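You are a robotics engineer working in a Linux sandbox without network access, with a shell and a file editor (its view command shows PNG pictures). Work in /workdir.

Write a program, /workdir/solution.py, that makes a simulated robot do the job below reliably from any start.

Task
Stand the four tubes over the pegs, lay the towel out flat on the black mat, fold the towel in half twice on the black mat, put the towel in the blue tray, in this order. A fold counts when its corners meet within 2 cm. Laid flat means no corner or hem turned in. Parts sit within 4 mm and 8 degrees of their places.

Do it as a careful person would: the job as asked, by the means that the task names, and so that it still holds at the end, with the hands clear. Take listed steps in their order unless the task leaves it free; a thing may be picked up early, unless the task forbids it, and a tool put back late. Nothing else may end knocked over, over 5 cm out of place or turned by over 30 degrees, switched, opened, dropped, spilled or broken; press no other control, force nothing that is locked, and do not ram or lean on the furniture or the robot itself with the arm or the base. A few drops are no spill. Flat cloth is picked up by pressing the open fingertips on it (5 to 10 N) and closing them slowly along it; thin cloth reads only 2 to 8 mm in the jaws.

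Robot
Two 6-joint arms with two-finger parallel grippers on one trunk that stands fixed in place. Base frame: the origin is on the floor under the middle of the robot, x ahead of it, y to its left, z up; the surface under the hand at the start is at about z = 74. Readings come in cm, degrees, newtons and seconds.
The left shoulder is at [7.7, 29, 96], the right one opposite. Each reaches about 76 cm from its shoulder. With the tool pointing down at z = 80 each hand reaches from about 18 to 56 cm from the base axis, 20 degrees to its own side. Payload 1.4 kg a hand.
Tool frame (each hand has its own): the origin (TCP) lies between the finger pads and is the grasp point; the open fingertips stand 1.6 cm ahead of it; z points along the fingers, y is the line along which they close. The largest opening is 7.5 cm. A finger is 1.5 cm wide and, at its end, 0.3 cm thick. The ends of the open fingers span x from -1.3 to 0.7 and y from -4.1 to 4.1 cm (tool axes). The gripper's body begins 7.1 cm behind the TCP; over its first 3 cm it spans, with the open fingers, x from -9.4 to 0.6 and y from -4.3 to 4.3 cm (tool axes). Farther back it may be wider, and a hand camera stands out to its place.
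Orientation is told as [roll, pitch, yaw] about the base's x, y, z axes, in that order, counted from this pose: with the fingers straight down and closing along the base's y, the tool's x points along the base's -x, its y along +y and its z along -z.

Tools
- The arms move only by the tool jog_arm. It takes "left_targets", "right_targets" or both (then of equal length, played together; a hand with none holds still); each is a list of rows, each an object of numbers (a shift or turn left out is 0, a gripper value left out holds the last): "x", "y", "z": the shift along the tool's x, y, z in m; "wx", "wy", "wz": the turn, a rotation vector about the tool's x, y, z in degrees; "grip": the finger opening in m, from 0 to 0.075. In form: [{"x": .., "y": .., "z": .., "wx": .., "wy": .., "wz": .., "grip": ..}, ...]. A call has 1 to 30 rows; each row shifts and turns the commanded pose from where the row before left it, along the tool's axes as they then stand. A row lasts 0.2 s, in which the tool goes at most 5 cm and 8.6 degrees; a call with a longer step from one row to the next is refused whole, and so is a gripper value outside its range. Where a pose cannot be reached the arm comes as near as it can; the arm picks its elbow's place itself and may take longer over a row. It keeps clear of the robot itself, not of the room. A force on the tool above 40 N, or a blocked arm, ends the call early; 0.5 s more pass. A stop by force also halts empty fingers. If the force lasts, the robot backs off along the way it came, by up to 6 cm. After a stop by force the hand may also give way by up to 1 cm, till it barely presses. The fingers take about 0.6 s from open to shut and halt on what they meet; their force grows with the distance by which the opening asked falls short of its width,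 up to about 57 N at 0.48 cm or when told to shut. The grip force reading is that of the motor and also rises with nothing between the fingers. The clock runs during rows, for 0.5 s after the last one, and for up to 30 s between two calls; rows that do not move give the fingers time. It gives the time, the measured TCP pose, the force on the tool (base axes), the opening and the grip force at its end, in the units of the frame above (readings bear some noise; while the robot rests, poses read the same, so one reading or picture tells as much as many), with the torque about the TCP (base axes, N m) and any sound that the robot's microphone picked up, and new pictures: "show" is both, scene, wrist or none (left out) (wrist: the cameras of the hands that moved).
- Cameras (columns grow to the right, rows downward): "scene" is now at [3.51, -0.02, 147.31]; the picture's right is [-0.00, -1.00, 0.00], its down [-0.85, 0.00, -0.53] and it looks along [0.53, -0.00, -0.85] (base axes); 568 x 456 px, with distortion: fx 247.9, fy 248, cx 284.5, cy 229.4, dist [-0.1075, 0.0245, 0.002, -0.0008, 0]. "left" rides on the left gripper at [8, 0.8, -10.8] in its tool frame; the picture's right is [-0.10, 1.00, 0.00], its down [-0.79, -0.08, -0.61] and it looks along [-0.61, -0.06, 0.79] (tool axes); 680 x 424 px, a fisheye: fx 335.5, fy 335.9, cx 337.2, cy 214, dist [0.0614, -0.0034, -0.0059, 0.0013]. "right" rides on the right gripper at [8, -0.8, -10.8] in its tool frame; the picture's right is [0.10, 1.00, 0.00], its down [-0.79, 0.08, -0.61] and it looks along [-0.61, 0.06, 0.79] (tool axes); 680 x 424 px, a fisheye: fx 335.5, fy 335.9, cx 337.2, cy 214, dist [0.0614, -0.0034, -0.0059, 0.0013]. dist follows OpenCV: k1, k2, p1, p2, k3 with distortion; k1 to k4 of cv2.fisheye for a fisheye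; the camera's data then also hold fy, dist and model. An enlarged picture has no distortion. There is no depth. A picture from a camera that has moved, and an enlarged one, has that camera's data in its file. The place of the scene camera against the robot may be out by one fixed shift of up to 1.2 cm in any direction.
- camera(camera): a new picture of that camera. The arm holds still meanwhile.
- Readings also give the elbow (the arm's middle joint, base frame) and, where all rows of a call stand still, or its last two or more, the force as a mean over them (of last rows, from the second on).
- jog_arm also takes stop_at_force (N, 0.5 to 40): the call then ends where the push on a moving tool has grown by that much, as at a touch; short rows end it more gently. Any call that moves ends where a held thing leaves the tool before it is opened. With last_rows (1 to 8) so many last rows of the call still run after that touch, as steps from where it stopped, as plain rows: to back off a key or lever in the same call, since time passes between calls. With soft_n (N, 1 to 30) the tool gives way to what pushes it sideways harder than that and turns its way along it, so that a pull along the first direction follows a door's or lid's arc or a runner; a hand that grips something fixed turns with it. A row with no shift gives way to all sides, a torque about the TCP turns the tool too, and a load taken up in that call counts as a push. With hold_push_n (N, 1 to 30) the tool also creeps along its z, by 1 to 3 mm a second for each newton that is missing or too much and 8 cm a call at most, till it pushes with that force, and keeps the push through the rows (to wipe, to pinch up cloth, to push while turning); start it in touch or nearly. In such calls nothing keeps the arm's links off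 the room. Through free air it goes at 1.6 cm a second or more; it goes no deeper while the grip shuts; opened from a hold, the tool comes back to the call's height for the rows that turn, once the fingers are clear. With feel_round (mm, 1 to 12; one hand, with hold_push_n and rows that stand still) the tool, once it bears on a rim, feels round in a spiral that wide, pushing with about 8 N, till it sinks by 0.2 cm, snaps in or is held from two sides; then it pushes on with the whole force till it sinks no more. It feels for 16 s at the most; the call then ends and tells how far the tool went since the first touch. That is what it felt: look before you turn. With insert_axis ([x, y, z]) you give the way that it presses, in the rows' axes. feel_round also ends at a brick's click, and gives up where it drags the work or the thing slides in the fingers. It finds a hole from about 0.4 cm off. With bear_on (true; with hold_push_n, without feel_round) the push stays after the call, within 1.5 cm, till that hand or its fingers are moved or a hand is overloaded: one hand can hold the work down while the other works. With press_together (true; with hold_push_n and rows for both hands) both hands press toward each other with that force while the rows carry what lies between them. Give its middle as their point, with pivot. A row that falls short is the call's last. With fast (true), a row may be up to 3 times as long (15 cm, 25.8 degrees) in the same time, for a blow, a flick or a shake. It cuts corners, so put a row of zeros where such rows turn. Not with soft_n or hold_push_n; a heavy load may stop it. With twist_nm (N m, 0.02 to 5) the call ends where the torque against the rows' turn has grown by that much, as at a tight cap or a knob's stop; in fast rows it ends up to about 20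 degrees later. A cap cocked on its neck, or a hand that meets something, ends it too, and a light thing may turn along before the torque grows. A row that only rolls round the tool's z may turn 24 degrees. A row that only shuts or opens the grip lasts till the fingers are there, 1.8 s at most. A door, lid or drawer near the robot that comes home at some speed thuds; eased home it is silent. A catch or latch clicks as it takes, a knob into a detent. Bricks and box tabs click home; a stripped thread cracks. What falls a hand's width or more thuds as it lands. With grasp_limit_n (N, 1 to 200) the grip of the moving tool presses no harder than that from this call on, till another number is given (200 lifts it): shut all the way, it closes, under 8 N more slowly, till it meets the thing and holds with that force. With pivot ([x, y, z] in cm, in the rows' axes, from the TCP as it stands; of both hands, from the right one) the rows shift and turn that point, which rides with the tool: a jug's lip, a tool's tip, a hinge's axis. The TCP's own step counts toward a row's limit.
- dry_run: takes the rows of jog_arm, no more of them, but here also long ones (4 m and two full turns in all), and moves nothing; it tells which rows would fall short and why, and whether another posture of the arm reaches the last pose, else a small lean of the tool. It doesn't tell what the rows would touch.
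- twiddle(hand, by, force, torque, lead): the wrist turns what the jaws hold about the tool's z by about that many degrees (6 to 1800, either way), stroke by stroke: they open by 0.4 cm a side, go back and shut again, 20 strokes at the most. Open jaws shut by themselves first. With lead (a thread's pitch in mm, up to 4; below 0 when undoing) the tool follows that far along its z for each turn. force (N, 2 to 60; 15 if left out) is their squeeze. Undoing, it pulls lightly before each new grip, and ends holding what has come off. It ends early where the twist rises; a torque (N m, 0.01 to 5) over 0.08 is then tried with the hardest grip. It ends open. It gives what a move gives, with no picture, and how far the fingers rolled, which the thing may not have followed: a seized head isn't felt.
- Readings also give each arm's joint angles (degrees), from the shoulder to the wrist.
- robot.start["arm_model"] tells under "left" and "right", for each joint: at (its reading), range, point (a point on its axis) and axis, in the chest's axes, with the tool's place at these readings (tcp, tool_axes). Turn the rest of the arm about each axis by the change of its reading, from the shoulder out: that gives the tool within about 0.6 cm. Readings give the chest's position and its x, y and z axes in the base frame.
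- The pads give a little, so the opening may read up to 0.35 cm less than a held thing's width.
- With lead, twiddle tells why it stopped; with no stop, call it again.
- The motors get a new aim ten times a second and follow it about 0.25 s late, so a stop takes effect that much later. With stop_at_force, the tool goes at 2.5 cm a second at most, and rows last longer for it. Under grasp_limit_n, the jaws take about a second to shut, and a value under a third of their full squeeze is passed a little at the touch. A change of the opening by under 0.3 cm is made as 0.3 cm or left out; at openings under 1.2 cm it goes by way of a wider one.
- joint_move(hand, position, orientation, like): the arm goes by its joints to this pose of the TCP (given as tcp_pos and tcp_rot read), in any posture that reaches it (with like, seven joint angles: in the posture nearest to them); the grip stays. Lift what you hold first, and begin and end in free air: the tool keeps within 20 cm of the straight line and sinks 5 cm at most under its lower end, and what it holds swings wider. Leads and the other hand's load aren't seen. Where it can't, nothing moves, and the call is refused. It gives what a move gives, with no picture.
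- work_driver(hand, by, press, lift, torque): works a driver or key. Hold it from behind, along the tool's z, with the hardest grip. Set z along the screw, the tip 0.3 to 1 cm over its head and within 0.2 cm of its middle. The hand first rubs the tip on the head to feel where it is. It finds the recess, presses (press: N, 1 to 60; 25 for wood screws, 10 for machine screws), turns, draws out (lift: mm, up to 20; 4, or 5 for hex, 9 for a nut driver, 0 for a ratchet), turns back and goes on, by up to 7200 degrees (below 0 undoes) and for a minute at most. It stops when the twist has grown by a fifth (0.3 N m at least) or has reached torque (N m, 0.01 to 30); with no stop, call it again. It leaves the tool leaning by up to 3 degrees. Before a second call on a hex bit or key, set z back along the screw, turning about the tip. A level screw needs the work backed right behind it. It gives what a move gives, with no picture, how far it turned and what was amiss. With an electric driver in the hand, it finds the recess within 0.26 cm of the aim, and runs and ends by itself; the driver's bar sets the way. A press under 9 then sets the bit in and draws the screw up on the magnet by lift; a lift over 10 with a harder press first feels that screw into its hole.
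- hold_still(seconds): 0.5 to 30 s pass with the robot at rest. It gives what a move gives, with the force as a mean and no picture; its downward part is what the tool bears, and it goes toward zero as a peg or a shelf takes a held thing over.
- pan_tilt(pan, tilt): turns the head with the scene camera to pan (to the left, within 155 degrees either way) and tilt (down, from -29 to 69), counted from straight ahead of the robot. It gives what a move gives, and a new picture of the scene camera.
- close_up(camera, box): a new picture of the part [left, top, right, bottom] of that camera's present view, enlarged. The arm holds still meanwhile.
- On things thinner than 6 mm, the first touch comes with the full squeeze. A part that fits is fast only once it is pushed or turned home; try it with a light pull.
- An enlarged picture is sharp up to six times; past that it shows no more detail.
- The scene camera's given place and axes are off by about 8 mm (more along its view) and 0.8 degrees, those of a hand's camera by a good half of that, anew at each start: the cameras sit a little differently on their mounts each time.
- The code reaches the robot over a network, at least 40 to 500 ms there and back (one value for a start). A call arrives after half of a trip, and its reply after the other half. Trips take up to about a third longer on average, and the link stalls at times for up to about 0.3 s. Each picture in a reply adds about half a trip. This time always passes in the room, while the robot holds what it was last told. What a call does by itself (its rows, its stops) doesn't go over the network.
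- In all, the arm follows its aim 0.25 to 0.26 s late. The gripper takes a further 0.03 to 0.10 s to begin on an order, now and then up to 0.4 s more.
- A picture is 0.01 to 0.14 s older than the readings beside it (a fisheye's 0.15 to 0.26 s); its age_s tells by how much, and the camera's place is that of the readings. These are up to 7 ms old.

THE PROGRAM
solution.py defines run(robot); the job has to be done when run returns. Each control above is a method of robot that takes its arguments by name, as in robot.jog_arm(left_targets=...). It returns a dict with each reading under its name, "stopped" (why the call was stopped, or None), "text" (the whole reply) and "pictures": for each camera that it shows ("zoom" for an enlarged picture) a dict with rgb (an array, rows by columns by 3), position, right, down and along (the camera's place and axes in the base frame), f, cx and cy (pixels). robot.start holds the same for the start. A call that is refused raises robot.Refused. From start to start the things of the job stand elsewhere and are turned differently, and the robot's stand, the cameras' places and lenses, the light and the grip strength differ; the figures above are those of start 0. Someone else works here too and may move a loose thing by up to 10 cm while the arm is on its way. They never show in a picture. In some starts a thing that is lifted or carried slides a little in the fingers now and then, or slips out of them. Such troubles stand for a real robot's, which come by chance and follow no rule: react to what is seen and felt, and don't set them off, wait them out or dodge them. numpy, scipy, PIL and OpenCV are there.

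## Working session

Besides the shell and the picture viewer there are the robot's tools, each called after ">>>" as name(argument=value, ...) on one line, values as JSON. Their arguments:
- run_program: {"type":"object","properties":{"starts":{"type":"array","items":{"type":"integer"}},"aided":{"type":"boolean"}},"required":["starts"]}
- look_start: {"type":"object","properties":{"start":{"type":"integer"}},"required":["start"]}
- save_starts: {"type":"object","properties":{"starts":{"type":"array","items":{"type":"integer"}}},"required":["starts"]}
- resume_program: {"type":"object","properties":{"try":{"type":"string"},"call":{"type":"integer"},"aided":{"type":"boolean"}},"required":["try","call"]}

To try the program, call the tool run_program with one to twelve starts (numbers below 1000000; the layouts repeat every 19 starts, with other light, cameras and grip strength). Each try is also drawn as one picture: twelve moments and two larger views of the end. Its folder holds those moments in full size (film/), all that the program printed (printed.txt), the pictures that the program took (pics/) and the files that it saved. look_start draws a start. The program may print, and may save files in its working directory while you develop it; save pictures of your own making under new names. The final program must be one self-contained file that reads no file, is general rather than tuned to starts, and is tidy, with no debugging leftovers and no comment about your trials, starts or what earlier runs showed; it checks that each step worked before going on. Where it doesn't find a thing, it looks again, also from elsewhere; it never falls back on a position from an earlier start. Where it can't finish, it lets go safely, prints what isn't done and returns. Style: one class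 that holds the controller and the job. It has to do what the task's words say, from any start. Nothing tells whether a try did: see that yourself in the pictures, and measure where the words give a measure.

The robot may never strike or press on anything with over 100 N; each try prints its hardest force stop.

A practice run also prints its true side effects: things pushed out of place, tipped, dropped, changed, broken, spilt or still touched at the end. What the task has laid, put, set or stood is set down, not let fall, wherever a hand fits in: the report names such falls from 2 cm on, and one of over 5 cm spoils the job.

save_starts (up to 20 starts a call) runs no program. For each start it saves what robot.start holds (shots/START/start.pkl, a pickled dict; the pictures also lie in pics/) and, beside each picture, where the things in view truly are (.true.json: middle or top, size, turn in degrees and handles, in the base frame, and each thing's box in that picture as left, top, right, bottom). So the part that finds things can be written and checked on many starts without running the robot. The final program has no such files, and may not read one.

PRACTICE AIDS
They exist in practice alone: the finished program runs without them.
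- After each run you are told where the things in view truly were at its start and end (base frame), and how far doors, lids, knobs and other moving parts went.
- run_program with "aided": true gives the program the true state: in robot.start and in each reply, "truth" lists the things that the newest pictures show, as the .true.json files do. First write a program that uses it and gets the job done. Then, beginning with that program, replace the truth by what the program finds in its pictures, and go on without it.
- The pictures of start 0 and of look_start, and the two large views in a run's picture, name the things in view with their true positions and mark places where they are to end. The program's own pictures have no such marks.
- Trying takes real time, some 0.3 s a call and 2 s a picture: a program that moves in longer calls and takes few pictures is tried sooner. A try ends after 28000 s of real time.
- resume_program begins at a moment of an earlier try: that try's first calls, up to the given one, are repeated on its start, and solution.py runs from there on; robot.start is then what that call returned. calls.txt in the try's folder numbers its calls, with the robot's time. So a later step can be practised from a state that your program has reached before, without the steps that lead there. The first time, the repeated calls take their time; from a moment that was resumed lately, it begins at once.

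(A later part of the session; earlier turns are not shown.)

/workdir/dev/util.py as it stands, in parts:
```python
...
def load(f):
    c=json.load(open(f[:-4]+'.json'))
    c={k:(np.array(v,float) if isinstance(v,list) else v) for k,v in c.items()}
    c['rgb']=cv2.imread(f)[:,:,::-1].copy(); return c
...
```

```bash
cd /workdir; cat src/c_motion.py src/d_cam.py
```

```text
    # -------------------------------------------------------------------- motion

    def call(self, tool, **arguments):
        reply = getattr(self.robot, tool)(**arguments)
        self.now.update(reply)
        return reply

    def swing(self, hand, q):
        """Go to joint angles by the robot's own joint move, which also tells what it aims at; True if it got there."""
        p, frame = self.chain(hand, q)[0]
        angles = Rotation.from_matrix(frame @ FINGERS_DOWN).as_euler("xyz", degrees=True)
        try:
            there = not self.call("joint_move", hand=hand, position=p.tolist(), orientation=angles.tolist())["stopped"]
        except self.robot.Refused:
            there = False
        self.sent[hand] = q if there else self.joints(hand)
        return there

    def take_over(self, hand, q):
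        """Start afresh from joint angles."""
        self.swing(hand, q)
        self.goal[hand], self.lead[hand] = self.sent[hand], np.zeros(6)

    def send(self, aims, grips=None, fast=False):
        """Play joint aims (hand: list) and openings (hand: one number, or one for each of the first aims)."""
        path, firsts = [dict(self.sent)], []
        for aim in zip(*aims.values()):
            for parts in itertools.count(1):
                steps = {hand: np.linspace(path[-1][hand], q, parts + 1) for hand, q in zip(aims, aim)}
                if all(np.all(self.length(self.rows(hand, steps[hand]).reshape(-1, 2, 3)) < ROW_LIMITS * (3 if fast else 1))
                       for hand in aims):
                    break
            firsts.append(len(path) - 1)
            path += [{hand: steps[hand][i + 1] for hand in aims} for i in range(parts)]
        rows = {hand: [dict(zip(ROW_NAMES, row)) for row in self.rows(hand, np.array([q[hand] for q in path])).tolist()]
                for hand in aims}
        for hand, openings in (grips or {}).items():
            for first, opening in zip(firsts, np.atleast_1d(openings)):
                rows[hand][first]["grip"] = float(opening) / 100
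        for first in range(0, len(path) - 1, 30):
            reply = self.call("jog_arm", fast=fast, **{hand + "_targets": rows[hand][first:first + 30] for hand in aims})
            self.sent.update(path[:first + 31][-1])
            short = [hand for hand in aims if hand + " hand out of reach" in reply["text"]]
            if reply["stopped"] or not all(self.swing(hand, self.sent[hand]) for hand in short):
                for hand in aims:
                    self.take_over(hand, self.joints(hand))
                raise Blocked(reply["stopped"] or "a pose was out of reach")

    def rows(self, hand, path):
        """The rows of jog_arm that lead along a path of joint angles."""
        p, frames = self.chain(hand, path)[0]
        shifts = np.einsum("nij,ni->nj", frames[:-1], np.diff(p, axis=0)) / 100
        return np.c_[shifts, self.turn_between(frames[:-1], frames[1:])]

    def follow(self, paths, grips=None, fast=False, press=0.0):
        """Follow paths of joint angles, each joint's aim leading it by its friction and its lag.

        press is the force (N) with which the fingertips are to bear down meanwhile.
        """
        aims = {hand: [] for hand in paths}
        for hand, path in paths.items():
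            for q in np.clip([*path, path[-1]], JOINT_LOW + 1, JOINT_HIGH - 1):
                change, self.goal[hand] = q - self.goal[hand], q
                self.lead[hand] = np.clip(self.lead[hand] + 6 * change, -FRICTION, FRICTION)
                (p, frame), points, spins = self.chain(hand, q)
                torque = np.cross(spins, p + frame @ FINGERTIP - points) @ UP * -press / 100
                ahead = self.lead[hand] + np.clip(LAG * change, -6, 6) + np.degrees(torque / STIFFNESS)
                aims[hand].append(np.clip(q + ahead - SAG, JOINT_LOW, JOINT_HIGH))
        self.send(aims, grips, fast)

    def line(self, a, b, count):
        turn = self.turn_between(a[1], b[1])
        return [(a[0] + (b[0] - a[0]) * s, a[1] @ self.turn(turn * s))
                for s in np.arange(1, count + 1) / count]

    def glide(self, ways, step=3.5, grips=None):
        """Move hands together in straight lines through their lists of poses."""
        at = {hand: self.aim(hand) for hand in ways}
        paths = {hand: [] for hand in ways}
        for poses in zip(*ways.values()):
            to = dict(zip(ways, poses))
            count = 1 + int(max(max(self.length(to[hand][0] - at[hand][0]) / step,
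                                    self.angle_between(at[hand][1], to[hand][1]) / max(7.5, 1.7 * step)) for hand in ways))
            for hand in ways:
                paths[hand] += [self.joints_for(hand, pose) for pose in self.line(at[hand], to[hand], count)]
            at = to
        self.follow(paths, grips, fast=step > 5)

    def move(self, hand, *poses, step=3.5, grip=None):
        self.glide({hand: poses}, step, None if grip is None else {hand: grip})

    def sweep(self, poses, grip=None):
        """Move hands (hand: pose) through free air, evenly in their joints, in an arch if need be."""
        ends = {hand: np.array([self.goal[hand], self.joints_for(hand, pose)]) for hand, pose in poses.items()}
        count = max(int(np.ptp(ends[hand], axis=0).max() / 15) + 2 for hand in ends)
        arch = np.sin(np.linspace(0, np.pi, count + 1))[:, None] * UP
        paths = {}
        for hand in ends:
            p, frame = self.true_pose(hand, np.linspace(*ends[hand], count + 1))
            ways = (p + np.arange(0, 13, 3)[:, None, None] * arch, frame)
            room = np.minimum(self.room(hand, (ways[0], np.broadcast_to(frame, (5, *frame.shape)))), ROOM)
            paths[hand] = self.joints_for(hand, (ways[0][np.argmax(room.sum(1).round(1))], frame))[1:]
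        self.follow(paths, None if grip is None else dict.fromkeys(paths, grip))

    def settle(self, *hands, within=0.2, tries=4):
        """Nudge the joints that friction has left short, till the hands are where they were sent."""
        for _ in range(tries):
            aims = {}
            for hand in hands:
                (p, frame), (goal, goal_frame) = self.pose(hand), self.aim(hand)
                if max(np.linalg.norm(p - goal), np.linalg.norm(self.turn_between(frame, goal_frame)) / 6) < within:
                    continue
                short, lead = self.goal[hand] - self.joints(hand), self.lead[hand]
                pushing = short * lead > 0
                nudged = np.where(pushing, np.sign(short) * np.maximum(np.abs(lead + short), 0.8 * FRICTION),
                                  0.8 * FRICTION * np.sign(short))
                self.lead[hand] = np.clip(np.where(np.abs(short) > within / 2, nudged, lead),
                                          -2.5 * FRICTION, 2.5 * FRICTION)
                aims[hand] = [np.clip(self.goal[hand] + self.lead[hand] - SAG, JOINT_LOW, JOINT_HIGH)]
            if not aims:
                return
            self.send(aims)

    def grip(self, openings):
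        """Open or shut fingers (hand: opening) while the hands stand."""
        self.send({hand: [self.sent[hand]] for hand in openings}, openings)

    def squeeze(self, hands, force):
        """Limit how hard, and so how fast, the fingers shut."""
        for hand in hands:
            self.call("jog_arm", grasp_limit_n=force, **{hand + "_targets": [{"x": 0}]})

    def parked(self, hand):
        return ARM_BASE[hand] + [13.5, -1 if hand == "left" else -5, 0], self.axes(-15 if hand == "left" else -5)

    def park(self, *hands):
        self.sweep({hand: self.parked(hand) for hand in hands})

    # ------------------------------------------------------------------- cameras

    def look(self, camera, box=None):
        """A new picture, whole or of a box, with the camera's calibrated place."""
        if box is None:
            picture = self.call("camera", camera=camera)["pictures"][camera]
        else:
            picture = self.call("close_up", camera=camera, box=[int(v) for v in box])["pictures"]["zoom"]
        told = (np.array(picture["position"]), np.column_stack([picture[k] for k in ("right", "down", "along")]))
        view = dict(picture, camera=camera, told=told, joints=None if camera == "scene" else self.joints(camera))
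        view["place"] = self.camera_place(view, self.scene_error if camera == "scene" else self.arm_error[camera])
        if camera not in self.gains:
            self.gains[camera] = GREY / self.own_grey(view)
        view["rgb"] = (picture["rgb"] * self.gains[camera]).astype(np.float32)
        return view

    def own_grey(self, view):
        """The colour that the robot's own dark grey, its plate or its fingers, has in a whole picture."""
        part = np.zeros(view["rgb"].shape[:2], np.uint8)
        cv2.fillPoly(part, [self.project(view, PLATE_TOP).astype(int) if view["camera"] == "scene" else OWN_HAND], 1)
        return np.median(view["rgb"][ndimage.binary_erosion(part, iterations=8)], axis=0)

    def camera_place(self, view, error):
        p, frame = view["told"]
        if view["camera"] != "scene":
            read, read_frame = self.chain(view["camera"], view["joints"])[0]
            true, true_frame = self.true_pose(view["camera"], view["joints"], error)
            shift = true_frame @ read_frame.T
            p, frame = true + shift @ (p - read), shift @ frame
        return p + frame @ error[-6:-3], frame @ self.turn(error[-3:])

    @staticmethod
    def project(view, points):
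        """Pixels of points."""
        local = (np.asarray(points, float) - view["place"][0]) @ view["place"][1]
        x, y, z = np.moveaxis(local, -1, 0)
        k, model = view.get("dist"), view.get("model")
        if model == "fisheye":
            r = np.hypot(x, y) + 1e-9
            angle = np.arctan2(r, z)
            scale = angle * np.polyval([*k[::-1], 1], angle ** 2) / r
            x, y = x * scale, y * scale
        else:
            x, y = x / np.maximum(z, 1e-3), y / np.maximum(z, 1e-3)
        if model == "radial":
            r2 = x * x + y * y
            scale = np.polyval([k[4], k[1], k[0], 1], r2)
            x, y = (x * scale + 2 * k[2] * x * y + k[3] * (r2 + 2 * x * x),
                    y * scale + k[2] * (r2 + 2 * y * y) + 2 * k[3] * x * y)
        return np.stack([view["cx"] + view["f"] * x, view["cy"] + view.get("fy", view["f"]) * y], -1)

    def rays(self, view, pixels):
        """Directions of pixels, in the camera's own axes."""
        flat = np.asarray(pixels, float).reshape(-1, 1, 2)
        matrix = np.array([[view["f"], 0, view["cx"]], [0, view.get("fy", view["f"]), view["cy"]], [0, 0, 1.0]])
        undo = cv2.fisheye.undistortPoints if view.get("model") == "fisheye" else cv2.undistortPoints
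        xy = undo(flat, matrix, np.array(view.get("dist", np.zeros(5)), float)).reshape(np.shape(pixels))
        return self.unit(np.concatenate([xy, np.ones_like(xy[..., :1])], -1))

    def at_height(self, view, pixels, z):
        """The points at the height z that pixels show."""
        p, frame = view["place"]
        d = self.rays(view, pixels) @ frame.T
        return p + d * ((z - p[2]) / np.minimum(d[..., 2], -1e-3))[..., None]

    def close_look(self, view, points):
        """An enlarged picture, from the camera of a whole view, that takes in the points."""
        height, width = view["rgb"].shape[:2]
        pixels = self.project(view, points)
        middle = (pixels.min(0) + pixels.max(0)) / 2
        half = np.maximum(np.ptp(pixels, axis=0) / 2, 30)
        low, high = np.maximum(middle - half, 0), np.minimum(middle + half, [width, height])
        return self.look(view["camera"], [*low, *high])

    @staticmethod
    def tints(rgb, blur=1.0):
        """Brightness, and the log ratios of green to red and of green to blue."""
        r, g, b = np.moveaxis(cv2.GaussianBlur(np.maximum(rgb, 0), (0, 0), blur) + 4, -1, 0)
        return g, np.log(g / r), np.log(g / b)

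    def table_and_grey(self, rgb):
        light, over_red, over_blue = self.tints(rgb)
        green = over_red + over_blue
        table = (green > 0.24) & (over_red > 0.1) & (over_blue > 0.02)
        grey = (np.abs(green) < 0.16) & (np.abs(over_red - over_blue) < 0.3) & (light < 2.1 * GREY)
        return ndimage.binary_opening(table), ndimage.binary_opening(grey)

    # --------------------------------------------------------------- calibration

    def mat_corners(self, mat=None, grow=0.0):
        x, y, yaw, depth, width = self.mat if mat is None else mat
        signs = np.array([[1, -1, 0], [1, 1, 0], [-1, 1, 0], [-1, -1, 0]])
        return [x, y, MAT_Z] + (signs * [depth + grow, width + grow, 0]) @ self.turn([0, 0, yaw]).T

    def find_mat(self, view):
        """The mat is the largest dark patch that the table's green surrounds."""
        table, grey = self.table_and_grey(view["rgb"])
        outline = np.zeros(table.shape, np.uint8)
        cv2.fillConvexPoly(outline, cv2.convexHull(np.argwhere(self.largest(table))[:, ::-1].copy()), 1)
        patch = self.largest(ndimage.binary_opening(grey & (outline > 0), iterations=4))
        if patch.sum() < 2000:
            return None
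        points = self.at_height(view, np.argwhere(patch)[:, ::-1], MAT_Z)[:, :2].astype(np.float32)
        (x, y), size, yaw = cv2.minAreaRect(points)
        quarters = int(round(yaw / 90))
        return np.array([x, y, yaw - 90 * quarters, *np.roll(size, quarters) / 2])

    @staticmethod
    def largest(mask):
        labels, count = ndimage.label(mask)
        return labels == 1 + np.argmax(np.bincount(labels.ravel())[1:]) if count else mask

    def mat_edges(self, view):
        """Rays to the mat's edges in a picture, as a list of (edge's number, rays)."""
        table, grey = self.table_and_grey(view["rgb"])
        green = self.tints(view["rgb"])[0]
        slope = np.stack([cv2.Sobel(green, cv2.CV_32F, 1, 0), cv2.Sobel(green, cv2.CV_32F, 0, 1)], -1) / 8
        steep = np.linalg.norm(slope, axis=-1)
        usable = np.pad(np.ones(np.subtract(steep.shape, 14), np.uint8), 7)
        if view.get("model") == "fisheye":
            cv2.fillPoly(usable, [OWN_HAND], 0)
        rows, columns = np.nonzero(usable & (steep > 2))
        across = np.round(5 * self.unit(slope[rows, columns])).astype(int)
        between = table[rows + across[:, 1], columns + across[:, 0]] & grey[rows - across[:, 1], columns - across[:, 0]]
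        rows, columns = rows[between], columns[between]
        if len(rows) < 50:
            return []
        pixels, out, here = np.c_[columns, rows], self.unit(slope[rows, columns]), steep[rows, columns]
        before, after = (ndimage.map_coordinates(steep, (pixels + s * out).T[::-1], order=1) for s in (-1, 1))
        crest = (here > before) & (here >= after)
        pixels = (pixels + out * (0.5 * (before - after) / (before - 2 * here + after - 1e-6))[:, None])[crest]
        rays, outer = self.rays(view, pixels), self.rays(view, pixels + out[crest])
        corners = (self.mat_corners() - view["place"][0]) @ view["place"][1]
        inward = self.unit(np.cross(np.roll(corners, -1, 0), corners))
        within = (rays @ inward.T > -0.17).all(1)
        found, dice = [], np.random.default_rng(0)
        for edge, normal in enumerate(inward):
            mine = rays[within & (np.abs(rays @ normal) < 0.17) & (self.unit(outer - rays) @ normal < -0.85)]
            if len(mine) < 40:
                continue
            planes = self.unit(np.cross(*mine[dice.integers(len(mine), size=(2, 150))]))
            hits = (np.abs(planes @ mine.T) * view["f"] < 0.7) & (np.abs(planes @ normal) > 0.98)[:, None]
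            mine = mine[hits[hits.sum(1).argmax()]]
            if len(mine) >= 40:
                _, along, plane = np.linalg.svd(mine, full_matrices=False)[2]
                ends = mine[np.argsort(mine @ along)[[len(mine) // 8, -len(mine) // 8]]]
                found.append((edge, ends - np.outer(ends @ plane, plane)))
        return found

    def sight_mat(self, view):
        edges = self.mat_edges(view)
        self.sightings.append(({k: view[k] for k in ("camera", "told", "joints")}, edges))
        return len(edges)

    def adjust(self):
        """Fit the mat and the errors of arms and cameras to all sightings of the mat's edges."""
        size = len(ARM_DOUBT)
        doubt = np.r_[ARM_DOUBT, ARM_DOUBT, SCENE_DOUBT]

        def split(x):
            return {"left": x[:size], "right": x[size:2 * size], "scene": x[2 * size:-5]}, x[-5:]

        def misses(x):
            errors, mat = split(x)
            corners, out = self.mat_corners(mat), []
            for view, edges in self.sightings:
                p, frame = self.camera_place(view, errors[view["camera"]])
                sides = np.roll(corners, -1, 0) - corners
                facing = np.cross(sides, p - corners)[:, 2:] < 0  # there the mat's foot is seen
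                normals = self.unit(np.cross(corners - facing * UP * (MAT_Z - TABLE_Z) - p, sides)) @ frame
                noise = 0.0005 if view["camera"] == "scene" else 0.004
                out += [rays @ normals[edge] / noise for edge, rays in edges]
            out = np.concatenate(out)
            return np.r_[out / (1 + (out / 3) ** 2) ** 0.25, x[:-5] / doubt, (mat - self.mat) / 5]

        start = np.r_[self.arm_error["left"], self.arm_error["right"], self.scene_error, self.mat]
        errors, self.mat = split(least_squares(misses, start, method="lm", ftol=1e-4).x)
        self.scene_error = errors.pop("scene")
        self.arm_error = errors

    def calibrate(self):
        """Show the mat to every camera from several postures and fit the robot's errors to it."""
        for hand in HANDS:
            self.take_over(hand, self.joints_for(hand, self.parked(hand)))
        for pan in (0, 10, -10):
            self.call("pan_tilt", pan=pan, tilt=58)
            self.call("hold_still", seconds=0.5)
            self.overview = self.look("scene")
            self.mat = self.find_mat(self.overview)
            if self.mat is not None:
                break
        else:
            raise Unfinished("the mat was not found")
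        self.sight_mat(self.close_look(self.overview, self.mat_corners(grow=3)))
        for hand, side in zip(HANDS, (1, -1)):
            for dx, dy, z, heading, lean, tip in CALIBRATION:
                p = np.array([self.mat[0] + dx, self.mat[1] + side * dy, TABLE_Z + z])
                pose = p, self.axes(-side * heading, lean, -side * tip)
                if self.room(hand, pose) > 0.7:
                    self.sweep({hand: pose}, grip=7.5)
                    self.call("hold_still", seconds=0.5)
                    self.sight_mat(self.look(hand))
            self.park(hand)
        self.adjust()
        self.overview["place"] = self.camera_place(self.overview, self.scene_error)
```

```bash
cd /workdir; cat src/e_cloth_see.py src/f_cloth.py
```

```text
    # ------------------------------------------------------------ seeing the towel

    def plan_view(self, view, middle, half, z=MAT_Z):
        """A picture laid onto the level z as seen from above: rows along x, columns along y."""
        x, y = (middle[i] + np.arange(-half[i], half[i], CELL) for i in (0, 1))
        grid = np.stack([*np.meshgrid(x, y, indexing="ij"), np.full((len(x), len(y)), z)], -1)
        rgb = cv2.remap(view["rgb"], self.project(view, grid).astype(np.float32), None, cv2.INTER_CUBIC)
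        return rgb, grid

    def cloth(self, rgb, dark):
        """Where a picture in which the mat is that dark shows the towel's white or red, and how red it is."""
        light, over_red, over_blue = self.tints(rgb, 0.8)
        pale = (light > 1.8 * dark) & (over_red + over_blue < 0.22) & (over_blue > -0.2) & (over_red < 0.12)
        red = (over_red < -0.15) & (over_blue < 0.25) & (light * np.exp(-over_red) > 1.4 * dark)
        cloth = ndimage.binary_fill_holes(ndimage.binary_closing(ndimage.binary_opening(pale | red), iterations=2))
        white = np.percentile(-over_red[cloth], 30) if cloth.any() else 0
        return cloth, np.where(cloth, -over_red - white, 0)

    @staticmethod
    def sample(plan, image, points):
        """The values that an image of a plan view has at points."""
        cells = (np.asarray(points)[..., :2] - plan["grid"][0, 0, :2]) / CELL
        return ndimage.map_coordinates(image, np.moveaxis(cells, -1, 0), order=1, output=float)

    def towel_plan(self, view):
        """The towel on the mat as seen from above."""
        rgb, grid = self.plan_view(view, self.mat[:2], self.mat[3:] + 4, MAT_Z + 0.3)
        cloth, red = self.cloth(rgb, np.percentile(rgb[50:-50, 50:-50, 1], 25) + 4)
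        cloth = self.largest(cloth)
        inside = CELL * (ndimage.distance_transform_edt(cloth) - ndimage.distance_transform_edt(~cloth))
        return dict(rgb=rgb, grid=grid, cloth=cloth, red=red * cloth, inside=inside)

    def crossings(self, plan):
        """The crossings of the red stripes: each one's point and the headings of its two stripes."""
        red = ndimage.gaussian_filter(plan["red"], 0.15 / CELL)
        peaks = (red == ndimage.maximum_filter(red, round(1.5 / CELL))) & (red > 0.45)
        headings = np.arange(0, 180, 3)
        arms = np.r_[-1.5:-0.6:0.2, 0.7:1.6:0.2][:, None, None] * self.level(headings)
        square = np.abs(np.abs(headings[:, None] - headings) - 90)
        found = []
        for point in plan["grid"][peaks]:
            stripe = np.minimum(self.sample(plan, plan["red"], point + arms), 0.3).mean(0)
            pair = np.argmax(np.where(square < 35, stripe[:, None] + stripe - 2e-5 * square ** 2, -1))
            found.append((point, headings[list(divmod(pair, len(headings)))]))
        return found

    def corners(self, plan):
        """The towel's corners that lie open on the mat, told from the ends of folds by their stripes.

        Each has its tip, the directions of its two edges, a doubt, and how much of the tip is missing.
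        """
        steps = np.arange(0, 5, 0.05)
        found = []
        for point, headings in self.crossings(plan):
            for signs in itertools.product((1, -1), repeat=2):
                edges = self.level(headings) * np.array(signs)[:, None]
                outside = self.sample(plan, plan["inside"], point - steps[:, None, None] * edges) < 0
                hems = np.where(outside.any(0), steps[outside.argmax(0)], 9)
                tip = point - hems @ edges
                rim = self.sample(plan, plan["inside"], tip + np.arange(1, 6)[:, None, None] * edges)
                missing = -self.sample(plan, plan["inside"], [tip])[0]
                doubt = (3 * np.abs(hems - np.clip(hems, *HEM)).sum() + 2 * max(3.6 - hems.sum(), 0)
                         + 2 * abs(edges[0] @ edges[1]) + 3 * np.minimum(np.abs(rim), 1).mean() + max(missing, 0))
                if doubt < 3:
                    found.append(dict(tip=tip, edges=edges[np.argsort(hems)], doubt=doubt, missing=missing, hems=np.sort(hems)))
        found.sort(key=lambda corner: corner["doubt"])
        return [corner for i, corner in enumerate(found)
                if all(self.length(corner["tip"] - better["tip"]) > 2 for better in found[:i])]

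    def farthest(self, plan, direction):
        """The towel's farthest point in a direction, told like a corner."""
        points = plan["grid"][plan["cloth"]]
        tip = points[np.argmax(points @ direction)]
        inward = self.heading(points[self.length(points - tip) < 3.5].mean(0) - tip)
        return dict(tip=tip, edges=self.level(inward + np.array([45, -45])), doubt=4, missing=0)

    def see_towel(self):
        """A new look at the mat: its plan view, with the towel's open corners."""
        plan = self.towel_plan(self.close_look(self.overview, self.mat_corners(grow=4)))
        return dict(plan, corners=self.corners(plan))

    # ---------------------------------------------------------- handling the towel

    def corner_hold(self, hand, corner, toward=None, other=None, style=(1.2, 1.2, 3.5, 0)):
        """How to pinch a corner, with one fingertip on the cloth and one just beside it.

        toward is the direction of the edge that is to be stretched between the hands, if that is known.
        """
        beside, deeper, opening, kind = style
        edges = corner["edges"] if toward is None else corner["edges"][np.argsort(-corner["edges"] @ toward)]
        middle = self.heading(edges.sum(0))
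        off, flip, lean = self.every(range(-45, 46, 15), (90, -90), range(-30, 61, 10))
        inward, frames = self.level(middle + off), self.axes(middle + off + flip, lean)
        tips = np.r_[corner["tip"][:2], MAT_Z] + beside * edges.sum(0) + (deeper - opening / 2) * inward
        cost = 0.3 * np.abs(lean - 10) - 5 * self.level(middle + off + flip) @ self.level(self.bearing(hand, tips[0]))
        if toward is None:
            cost += 0.3 * np.abs(off)
        elif kind == 0:
            cost += 20 * inward @ edges[0] + 30 * (frames[..., 0] @ (edges[0] - edges[1]) > 0)
        else:
            cost += 20 * inward @ edges[1] + 30 * (frames[..., 0] @ (edges[0] - edges[1]) > 0)
        i, room = self.best(hand, [tips, tips + 7 * UP], frames, cost, other)
        lifted = self.turn(90 * np.cross(UP, inward[i]))
        tab = None if toward is None else edges @ lifted.T @ frames[i]
        return dict(tip=tips[i], frame=frames[i], room=room, tab=tab, opening=opening, inward=inward[i], off=off[i])

    def pinch(self, holds, force=10):
        """Press the open fingertips down, close them slowly and lift a little.

        True if all hands then hold cloth.
        """
        def above(height):
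            return {hand: self.at_tip(hold["tip"] + height * UP, hold["frame"]) for hand, hold in holds.items()}

        opening = max(hold["opening"] for hold in holds.values())
        self.sweep(above(7), grip=opening)
        self.glide({hand: [pose] for hand, pose in above(1.2).items()}, step=2.5)
        self.settle(*holds, within=0.25, tries=3)
        self.glide({hand: [pose] for hand, pose in above(0).items()}, step=0.7)
        self.follow({hand: [self.goal[hand]] for hand in holds}, press=force)
        self.squeeze(holds, 7.5)
        self.grip(dict.fromkeys(holds, 0))
        self.squeeze(holds, 200)
        self.mark("shut", holds)
        self.tabs.update({hand: hold["tab"] for hand, hold in holds.items()})
        self.glide({hand: [self.at_tip(self.tip(hand) + 2 * UP, hold["frame"])] for hand, hold in holds.items()}, step=1.5)
        return all(self.holding(hand) for hand in holds)

    def holding(self, hand):
        return 0.05 < self.now[hand + "_width"] < 2

    def sheet_axes(self, hand, along, away):
        """Tool axes with which the held edge leaves the jaws in one direction and the cloth in the other."""
        tab = self.tabs.get(hand)
        if tab is None:
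            tab = np.array([[0, -SIDE[hand] * 0.87, 0.5], [0, SIDE[hand] * 0.5, 0.87]])
        return Rotation.align_vectors([along, away], tab)[0].as_matrix()

    def carry(self, ways, tilts, step=3.5):
        """Lead the fingertips through points (hand: list), the cloth leaving the jaws tilted that far ahead."""
        poses = {}
        for hand, tips in ways.items():
            poses[hand], frame = [], self.aim(hand)[1]
            for tip, tilt in zip(tips, np.broadcast_to(tilts, len(tips))):
                wanted = self.sheet_axes(hand, -SIDE[hand] * LEFT, self.about(1, -tilt) @ -UP)
                poses[hand].append(self.easy(hand, tip, wanted, frame))
                frame = poses[hand][-1][1]
        self.glide(poses, step)

    def span(self):
        return self.length(self.tip("left") - self.tip("right"))

    def abreast(self, middles, width):
        """Ways for both hands, that far apart, about a way of the middle between them."""
        return {hand: np.array(middles) + SIDE[hand] * width / 2 * LEFT for hand in HANDS}

    def stretch(self, middle, width):
        """Draw the hands apart from a width till the cloth between them is taut, and give its length."""
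        while width - self.span() < 1.2 and width < 44:
            width += 2
            self.carry(self.abreast([middle], width), 20, step=1)
        return self.span()

    def home(self):
        """Where the middle of the spread towel's near edge belongs."""
        return np.array([np.clip(41, self.mat[0] - 4, self.mat[0] + 4) - TOWEL[1] / 2, self.mat[1] + 1.5, MAT_Z])

    def hang(self):
        """Lift the cloth that both hands hold clear of the mat, stretch it, and give the length between them."""
        width = np.clip(self.span() - 3, 17, 27)
        top = self.home() + [24, 0, TOWEL[0] + 4]
        self.carry({hand: [self.tip(hand) + 14 * UP, way[0]] for hand, way in self.abreast([top], width).items()}, (0, 20))
        return self.stretch(top, width)

    def lay(self, width, depth):
        """Fling the hanging cloth, which is that wide and deep, onto the mat toward the robot."""
        near = self.home() - (depth - TOWEL[1]) / 2 * AHEAD + AHEAD
        near[0] = max(near[0], 27)
        top = near + [depth + 3, 0, depth + 4]
        self.carry(self.abreast([top], width), 20)
        self.call("hold_still", seconds=0.5)
        self.mark("hung", top, width)
        way = near + np.array([[0.9, 0, 1.03], [0.62, 0, 0.75], [0.32, 0, 0.38], [0.05, 0, 0.11]]) * [depth + 3, 0, depth]
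        self.carry(self.abreast(way, width), 30, step=FLING)
        self.carry(self.abreast([near + 2 * UP], width), 40, step=1.5)

    def trail(self, hand):
        """Let the cloth hang from one hand and fling it onto the mat toward that hand's side."""
        middle = np.array([min(self.mat[0] + 2, 45), self.mat[1], MAT_Z])
        way = middle + np.array([[0, -12, 38], [0, -9, 35], [0, 0, 26], [0, 10, 16], [0, 19, 8]]) * [1, SIDE[hand], 1]
        self.tabs[hand] = None
        self.carry({hand: [np.r_[self.tip(hand)[:2], way[0, 2] - 6], way[0]]}, 30)
        self.call("hold_still", seconds=0.5)
        self.carry({hand: way[1:]}, 30, step=FLING)

    def let_go(self, *hands, away=-AHEAD):
        """Open the fingers, slip them off the cloth's edge and park."""
        self.grip(dict.fromkeys(hands, 3.0))
        ways = {}
        for hand in hands:
            p, frame = self.aim(hand)
            tip = p + frame @ FINGERTIP
            ways[hand] = [self.at_tip(tip + away + 2.5 * UP, frame), self.easy(hand, tip + 12 * UP, frame)]
            self.tabs.pop(hand, None)
        self.glide(ways, step=2.5)
        self.park(*hands)

    def tips(self, plan):
        """The open corners, and the other points that stick out."""
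        found = list(plan["corners"])
        for direction in self.level(np.arange(0, 360, 45)):
            tip = self.farthest(plan, direction)
            if all(self.length(tip["tip"] - known["tip"]) > 4 for known in found):
                found.append(tip)
        return found

    def pair(self, plan, **style):
        """Holds for both hands at the two tips that promise most: best the ends of a long edge."""
        pairs = []
        for left, right in itertools.permutations(self.tips(plan), 2):
            apart, toward = self.length(right["tip"] - left["tip"]), self.unit(right["tip"] - left["tip"])
            edge = min((left["edges"] @ toward).max(), (-right["edges"] @ toward).max()) > 0.87
            cost = (left["doubt"] + right["doubt"] - 2 * edge - 3 * edge * (abs(apart - TOWEL[0]) < 4)
                    + 0.3 * max(22 - apart, 0) + toward[1] - 0.02 * (left["tip"][0] + right["tip"][0]))
            if apart > 15 and toward[1] < 0.3:
                pairs.append((cost, left, right, toward if edge else None))
        for _, left, right, toward in sorted(pairs, key=lambda pair: pair[0]):
            first = self.corner_hold("left", left, toward, **style)
            second = self.corner_hold("right", right, None if toward is None else -toward,
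                                      self.at_tip(first["tip"], first["frame"]), **style)
            if min(first["room"], second["room"]) > 0.5:
                return {"left": first, "right": second}
        return None

    def mark(self, *a):
        pass
```

```bash
cd /workdir; cat dev/mixin.py dev/fold_lib.py dev/e21.py dev/e23.py dev/e24.py dev/build.sh
```

```text
import pickle, time, sys, os
np.set_printoptions(precision=2, suppress=True, linewidth=200)
class Dev(Job):
    def __init__(self, robot):
        super().__init__(robot); self.calls = 0; self.t0 = time.time(); self.logf = open('log.txt', 'w'); self.tag = ''
        os.makedirs('v', exist_ok=True)
    def log(self, *a):
        print(f"[{self.calls} t={self.now.get('t')} rt={time.time()-self.t0:.0f}]", *a, file=self.logf, flush=True)
    def call(self, tool, **kw):
        r = super().call(tool, **kw); self.calls += 1
        known = ('left_', 'right_', 'chest', 'head pan', 'left joints', 'right joints')
        odd = {k: v for k, v in r.items() if not k.startswith(known) and k not in ('t', 'text', 'pictures', 'truth', 'taken', 'stops so far') and v}
        if odd: self.log('ODD', tool, odd)
        return r
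    def look(self, camera, box=None):
        v = super().look(camera, box)
        d = {k: x for k, x in v.items() if k != 'rgb'}; d['truth'] = self.now.get('truth'); d['mat'] = self.mat; d['gain'] = self.gains[camera]
        d['hands'] = {h: self.pose(h) for h in HANDS}; d['widths'] = {h: self.now.get(h + '_width') for h in HANDS}
        name = f'v/{self.calls:04d}_{camera}' + ('' if box is None else '_z')
        pickle.dump(d, open(name + '.pkl', 'wb')); cv2.imwrite(name + '.png', np.round(v['rgb'] / d['gain'])[:, :, ::-1].astype(np.uint8)); self.last = v['name'] = name
        return v
    def say(self, h, tag=''):
        p, R = self.pose(h); g, G = self.aim(h)
        self.log(tag, h, 'tip', self.tip(h), 'err', p - g, 'z', R[:, 2], 'x', R[:, 0], 'F', np.array(self.now[h + '_contact_force']), 'w', self.now[h + '_width'], 'g', self.now[h + '_gripper_force'])
    def save(self, name):
        d = {k: v for k, v in self.__dict__.items() if k not in ('robot', 'logf', 't0', 'nudges')}
        pickle.dump(d, open(f'state_{name}.pkl', 'wb')); self.log('SAVED', name)
    def restore(self, run, name):
        self.__dict__.update(pickle.load(open(f'/workdir/runs/{run}/state_{name}.pkl', 'rb')))
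        self.now.update(self.robot.start)
    def truth(self, name):
        return [t for t in (self.now.get('truth') or []) if t['name'] == name]
    def cal(self, p):
        T = np.array(self.mat_true)
        return (np.asarray(p, float) - T) @ self.turn([0, 0, self.mat[2]]).T + [self.mat[0], self.mat[1], MAT_Z]
    def corners_true(self):
        t = self.truth('towel')
        if self.truth('black mat'): self.mat_true = self.truth('black mat')[0]['top']
        return (self.cal(t[0]['own_corners']), t[0]['lies_open']) if t else (None, None)
    def note(self, tag):
        c, o = self.corners_true()
        self.log('shot', self.last, tag, '[[]]' if c is None else c.round(1).tolist(), o or 0, None if c is None else np.linalg.norm(c - np.roll(c, -1, 0), axis=1))
    def shot(self, pts, tag):
        v = self.close_look(self.overview, pts); self.note(tag); return v
    def see_towel(self, tag=None):
        plan = super().see_towel(); self.note(tag or self.tag or 'see')
        self.log('corners', [(c['tip'][:2].round(1).tolist(), round(c['doubt'], 1), round(c['missing'], 1)) for c in plan['corners']])
        return plan
    def pinch(self, holds, **kw):
        ok = super().pinch(holds, **kw)
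        for h in holds: self.say(h, f'PINCH {ok} room {holds[h]["room"]:.1f} at {holds[h]["tip"]}')
        return ok
    def mark(self, tag, top=None, *a):
        self.log('MARK', tag, *a, *([(self.tip(h) - H['tip']) @ np.c_[H['inward'], UP] for h, H in top.items()] if tag == 'shut' else []))
        if tag == 'shut' and getattr(self, 'wrist', 0):
            for h in top: self.look(h, [240, 110, 440, 235])
        if tag == 'hung': self.shot(top + np.array([[0, 22, 6], [0, -22, 6], [-4, -22, -29], [-4, 22, -29]]), 'hung')
    @property
    def no(self): return int(os.getcwd().split('start')[-1])
    @property
    def run_no(self): return int(os.getcwd().split('/')[-1][:3])
    def true_scene(self):
        self.look('scene'); self.corners_true(); self.wall = self.mat[1] + 50
        for i, t in enumerate(self.now['truth']):
            p = t.get('centre') or t.get('top')
            if 'tube' in t['name']: self.obstacles[i] = (*self.cal(p)[:2], 2, 81)
            if 'drainer' in t['name']: self.obstacles[i] = (*self.cal(p)[:2], 6.5, 82)
def run(robot):
    j = Dev(robot)
    try: main(j)
    except Exception as e:
        import traceback; j.log('CRASH', traceback.format_exc()); print('CRASH', repr(e)[:80])
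def edge_hold(j,hand,point,inward,deep=2.5,opening=3.5,dip=1.5,other=None):
    off,flip,lean=j.every(range(-20,21,10),(90,-90),range(-30,61,10))
    hd=j.heading(inward)+off; U=j.level(hd); F=j.axes(hd+flip,lean)
    F=Rotation.from_rotvec(-dip*np.cross(UP,U),degrees=True).as_matrix()@F
    tips=np.r_[point[:2],MAT_Z]+(deep-opening/2)*U
    cost=0.3*np.abs(lean)+np.abs(off)-5*j.level(hd+flip)@j.level(j.bearing(hand,tips[0]))
    i,room=j.best(hand,[tips,tips+7*UP],F,cost,other)
    j.log('hold',hand,off[i],flip[i],lean[i],room)
    return dict(tip=tips[i],frame=F[i],room=room,tab=None,opening=opening,inward=U[i])
def fold_over(j,holds,ends,shape,step=2.0):
    ways={}
    for h,H in holds.items():
        a,b=H['tip'],ends[h]; L=j.length(b-a); axis=np.cross(j.unit(b-a),UP); F=H['frame']; ways[h]=[]
        for s,z,t in shape:
            ways[h].append(j.easy(h,a+s*(b-a)+max(z*L,1.2)*UP,j.turn(-t*axis)@H['frame'],F)); F=ways[h][-1][1]
    j.glide(ways,step); j.settle(*holds)
    for h in holds: j.say(h,'end')
def release(j,holds,back,low=0.7,far=3.5):
    j.grip(dict.fromkeys(holds,1.5)); ways={}
    for h in holds:
        p,F=j.aim(h); t=p+F@FINGERTIP; t[2]=MAT_Z; ways[h]=[]
        for s,z in ((0.7,low+0.2),(far/2,low),(far,low),(far+0.5,3),(far-1,10)):
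            ways[h].append(j.easy(h,t+s*back+z*UP,F)); F=ways[h][-1][1]
    j.glide({h:w[:4] for h,w in ways.items()},1.0); j.glide({h:w[4:] for h,w in ways.items()}); j.park(*holds)
def in_tool(j,hands,tag):
    if j.wrist:
        for h in hands: j.look(h,[277,140,397,215])
    j.look('scene'); C=j.corners_true()[0]
    for h in hands:
        t=j.tip(h); c=C[np.argmin(j.length(C-t))]; j.log('TAB',tag,h,(c-t)@j.pose(h)[1],j.now[h+'_width'],j.now[h+'_gripper_force'])

def anchor(j,h,p,other=None):
    hd,ln=j.every(j.bearing(h,p)+np.arange(-60,61,20),range(0,41,10)); F=j.axes(hd,ln)
    F=F[j.best(h,[p,p+8*UP],F,0.3*abs(ln-20)+0.1*abs(hd-j.bearing(h,p)),other)[0]]
    j.sweep({h:j.at_tip(p+7*UP,F)},grip=0); j.move(h,j.at_tip(p+1.5*UP,F)); j.move(h,j.at_tip(p+0.2*UP,F),step=0.8); j.follow({h:[j.goal[h]]},press=12)
    return F
def heap(j):
    h='left'; c,_=j.corners_true(); mid=j.cal(j.truth('towel')[0]['centre'])
    ex=j.unit((c[2]-c[1])*[1,1,0]); ey=np.cross(UP,ex); a,b=[(-4,-2),(-1,4),(-4,-4)][j.no%3]; t=mid+a*ex+b*ey
    hd,ln=j.every(j.bearing(h,t)+np.array([0,-20,20]),range(0,61,10)); F=j.axes(hd,ln); t[2]=75
    R=F[j.best(h,[t,t+10*UP],F,0.3*ln+0.1*abs(hd-hd[0]))[0]]
    for z in (76.4,75.6,74.8):
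        t[2]=z
        if z>76: j.sweep({h:j.at_tip(t+9*UP,R)},grip=2.5)
        j.move(h,j.at_tip(t+2.5*UP,R),step=2,grip=2.5); j.settle(h); j.move(h,j.at_tip(t,R),step=1.5)
        j.grip({h:0}); j.say(h,f'shut {z}')
        if j.now['left_width']>0.13: break
    j.move(h,j.at_tip(t+10*UP,R))
STYLES=[(1.0,0.8,3.0,0),(1.2,1.3,3.5,0),(1.2,1.8,2.4,0),(1.2,1.2,3.5,1)]
def main(j):
    j.calibrate(); j.true_scene(); j.save('cal'); heap(j); n=0
    for it in range(9):
        try:
            held=[h for h in HANDS if j.holding(h)]; style=(1.3,1.3,4.0,0)
            if len(held)==1:
                h=held[0]; o=OTHER[h]
                if o in j.tabs: j.let_go(o)
                j.trail(h); plan=j.see_towel('trail'); j.save(f'trail{it}')
                c=min(j.tips(plan),key=lambda c:c['doubt']+0.4*SIDE[h]*c['tip'][1]); holds={o:j.corner_hold(o,c,None,j.aim(h),style)}
            else:
                plan=j.see_towel('lay'); j.save(f'lay{it}')
                if it>1: style=STYLES[(j.no+n)%4]; n+=1
                holds=j.pair(plan,style=style)
            j.log('STYLE',style,[h['off'] for h in holds.values()],[h['tab'] is not None for h in holds.values()])
            if not j.pinch(holds):
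                j.let_go(*holds,away=0*UP); continue
            w=j.hang(); j.lay(w-0.3,TOWEL[1] if w>27 or len(holds)==1 else TOWEL[0]); j.save(f'laid{it}')
            j.let_go(*HANDS)
        except Blocked as e:
            j.log('BLOCKED',e,[j.now[h+'_width'] for h in HANDS])
            if all(map(j.holding,HANDS)) or not any(map(j.holding,HANDS)): j.let_go(*HANDS)
    j.see_towel('lay'); j.save('end')
def edge_hold(j,hand,point,inward,deep=2.5,opening=3.5,dip=1.5,other=None):
    off,flip,lean=j.every(range(-20,21,10),(90,-90),range(-30,61,10))
    hd=j.heading(inward)+off; U=j.level(hd); F=j.axes(hd+flip,lean)
    F=Rotation.from_rotvec(-dip*np.cross(UP,U),degrees=True).as_matrix()@F
    tips=np.r_[point[:2],MAT_Z]+(deep-opening/2)*U
    cost=0.3*np.abs(lean)+np.abs(off)-5*j.level(hd+flip)@j.level(j.bearing(hand,tips[0]))
    i,room=j.best(hand,[tips,tips+7*UP],F,cost,other)
    j.log('hold',hand,off[i],flip[i],lean[i],room)
    return dict(tip=tips[i],frame=F[i],room=room,tab=None,opening=opening)
def fold_over(j,holds,ends,shape,step=2.0):
    ways={}
    for h,H in holds.items():
        a,b=H['tip'],ends[h]; L=j.length(b-a); axis=np.cross(j.unit(b-a),UP); F=H['frame']; ways[h]=[]
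        for s,z,t in shape:
            ways[h].append(j.easy(h,a+s*(b-a)+max(z*L,1.2)*UP,j.turn(-t*axis)@H['frame'],F)); F=ways[h][-1][1]
    j.glide(ways,step); j.settle(*holds)
    for h in holds: j.say(h,'end')
def release(j,holds,back):
    j.grip(dict.fromkeys(holds,2.0)); ways={}
    for h in holds:
        p,F=j.aim(h); t=p+F@FINGERTIP
        ways[h]=[j.at_tip(t+2*back+1.5*UP,F),j.easy(h,t+2*back+10*UP,F)]
    j.glide(ways,1.5); j.park(*holds)
def main(j):
    j.restore('036_start65','lay2'); j.wrist=1
    plan=j.see_towel('a'); C=sorted(j.corners_true()[0]*[1,1,0]+MAT_Z*UP,key=lambda p:p[0]); j.log(C)
    near=dict(zip(('right','left'),sorted(C[:2],key=lambda p:p[1]))); far=dict(zip(('right','left'),sorted(C[2:],key=lambda p:p[1])))
    u=j.unit(near['left']+near['right']-far['left']-far['right']); w=j.unit(far['right']-far['left'])
    holds={h:edge_hold(j,h,far[h]+SIDE[h]*1.5*w,u) for h in HANDS}
    j.pinch(holds); j.mark('shut',holds)
    mid=(near['left']+near['right'])/2; span=holds['left']['tip']-holds['right']['tip']; d=j.unit(near['left']-near['right'])*j.length(span)
    ends={h:np.r_[(mid+SIDE[h]*d/2-1.5*u)[:2],MAT_Z] for h in HANDS}
    fold_over(j,holds,ends,[(0.1,0.15,-10),(0.3,0.33,0),(0.5,0.4,10),(0.75,0.27,25),(0.95,0.12,30),(1,0,30)])
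    j.mark('shut',holds); j.see_towel('held'); j.save('held')
    release(j,holds,u); j.see_towel('fold1'); j.save('fold1')
def edge_hold(j,hand,point,inward,deep=2.5,opening=3.5,dip=1.5,other=None):
    off,flip,lean=j.every(range(-20,21,10),(90,-90),range(-30,61,10))
    hd=j.heading(inward)+off; U=j.level(hd); F=j.axes(hd+flip,lean)
    F=Rotation.from_rotvec(-dip*np.cross(UP,U),degrees=True).as_matrix()@F
    tips=np.r_[point[:2],MAT_Z]+(deep-opening/2)*U
    cost=0.3*np.abs(lean)+np.abs(off)-5*j.level(hd+flip)@j.level(j.bearing(hand,tips[0]))
    i,room=j.best(hand,[tips,tips+7*UP],F,cost,other)
    j.log('hold',hand,off[i],flip[i],lean[i],room)
    return dict(tip=tips[i],frame=F[i],room=room,tab=None,opening=opening,inward=U[i])
def fold_over(j,holds,ends,shape,step=2.0):
    ways={}
    for h,H in holds.items():
        a,b=H['tip'],ends[h]; L=j.length(b-a); axis=np.cross(j.unit(b-a),UP); F=H['frame']; ways[h]=[]
        for s,z,t in shape:
            ways[h].append(j.easy(h,a+s*(b-a)+max(z*L,1.2)*UP,j.turn(-t*axis)@H['frame'],F)); F=ways[h][-1][1]
    j.glide(ways,step); j.settle(*holds)
    for h in holds: j.say(h,'end')
def release(j,holds,back,low=0.7,far=3.5):
    j.grip(dict.fromkeys(holds,1.5)); ways={}
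    for h in holds:
        p,F=j.aim(h); t=p+F@FINGERTIP; t[2]=MAT_Z; ways[h]=[]
        for s,z in ((0.7,low+0.2),(far/2,low),(far,low),(far+0.5,3),(far-1,10)):
            ways[h].append(j.easy(h,t+s*back+z*UP,F)); F=ways[h][-1][1]
    j.glide({h:w[:4] for h,w in ways.items()},1.0); j.glide({h:w[4:] for h,w in ways.items()}); j.park(*holds)
def in_tool(j,hands,tag):
    if j.wrist:
        for h in hands: j.look(h,[277,140,397,215])
    j.look('scene'); C=j.corners_true()[0]
    for h in hands:
        t=j.tip(h); c=C[np.argmin(j.length(C-t))]; j.log('TAB',tag,h,(c-t)@j.pose(h)[1],j.now[h+'_width'],j.now[h+'_gripper_force'])

def anchor(j,h,p,other=None):
    hd,ln=j.every(j.bearing(h,p)+np.arange(-60,61,20),range(0,41,10)); F=j.axes(hd,ln)
    F=F[j.best(h,[p,p+8*UP],F,0.3*abs(ln-20)+0.1*abs(hd-j.bearing(h,p)),other)[0]]
    j.sweep({h:j.at_tip(p+7*UP,F)},grip=0); j.move(h,j.at_tip(p+1.5*UP,F)); j.move(h,j.at_tip(p+0.2*UP,F),step=0.8); j.follow({h:[j.goal[h]]},press=12)
    return F

def main(j):
    j.restore('043_start65','fold1'); j.wrist=1
    plan=j.see_towel('a'); P=plan['grid'][plan['cloth']]
    def end(s):
        Q=P[s*P[:,1]>np.max(s*P[:,1])-3]; x=Q[:,0].max()-9; Q=Q[abs(Q[:,0]-x)<2]; return np.array([x,s*np.percentile(s*Q[:,1],99),MAT_Z])
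    a,b=end(-1),end(1); u=j.unit(b-a); j.log(a,b); h='right'
    holds={h:edge_hold(j,h,a,u,deep=3.2,opening=4.2)}
    p=a+0.7*(b-a)+2*AHEAD; F=anchor(j,'left',p)
    j.pinch(holds); in_tool(j,holds,'lift'); j.move('left',j.at_tip(p+8*UP,F)); j.park('left'); j.save('pinched')
    fold_over(j,holds,{h:b-2.5*u},[(0.1,0.15,-10),(0.3,0.35,0),(0.5,0.42,5),(0.75,0.29,10),(0.95,0.14,10),(1,0.05,10)])
    j.mark('shut',holds); j.see_towel('held'); j.save('held')
    release(j,holds,u,low=1.1); j.see_towel('fold2'); j.save('fold2')
#!/bin/bash
# usage: build.sh experiment.py
cd /workdir; cat src/*.py dev/mixin.py $1 > solution.py; python3 -m py_compile solution.py; rm -rf __pycache__
```

```bash
cd /workdir; ls shots/0/pics; python3 -c "
import json
for t in json.load(open('shots/0/pics/000_scene.true.json')): print(t)
"; ls runs | tail -5; cat dev/mont.py dev/show.sh; nproc
```

```text
000_left.json
000_left.png
000_left.true.json
000_right.json
000_right.png
000_right.true.json
000_scene.json
000_scene.png
000_scene.true.json
time_s
things
050_start65
051_start65
052_start65
053_start65
054_start65
import sys,cv2,numpy as np,os
# usage: mont.py out cols width files...
def mont(out,cols,w,files,label=True):
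    ims=[]
    for f in files:
        im=cv2.imread(f) if isinstance(f,str) else f
        im=cv2.resize(im,(w,int(im.shape[0]*w/im.shape[1])),interpolation=cv2.INTER_AREA if w<im.shape[1] else cv2.INTER_CUBIC)
        if label and isinstance(f,str):
            parts=f.split('/'); t=(parts[1].replace('_start',':')+' ' if parts[0]=='runs' else '')+parts[-1][:-4]
            cv2.putText(im,t,(3,13),0,0.42,(0,0,0),3);cv2.putText(im,t,(3,13),0,0.42,(0,255,255),1)
        ims.append(im)
    rows=[]
    for i in range(0,len(ims),cols):
        r=ims[i:i+cols];h=max(x.shape[0] for x in r)
        row=np.zeros((h,w*cols,3),np.uint8)
        for j,x in enumerate(r): row[:x.shape[0],j*w:(j+1)*w]=x
        rows.append(row)
    cv2.imwrite(out,np.vstack(rows))
if __name__=='__main__':
    mont(sys.argv[1],int(sys.argv[2]),int(sys.argv[3]),sys.argv[4:])
#!/bin/bash
# show.sh run cols width [glob]
cd /workdir; r=$(ls -d runs/$1* | head -1); python3 dev/mont.py pics/m.png ${2:-4} ${3:-450} $r/v/${4:-*}.png
2
```

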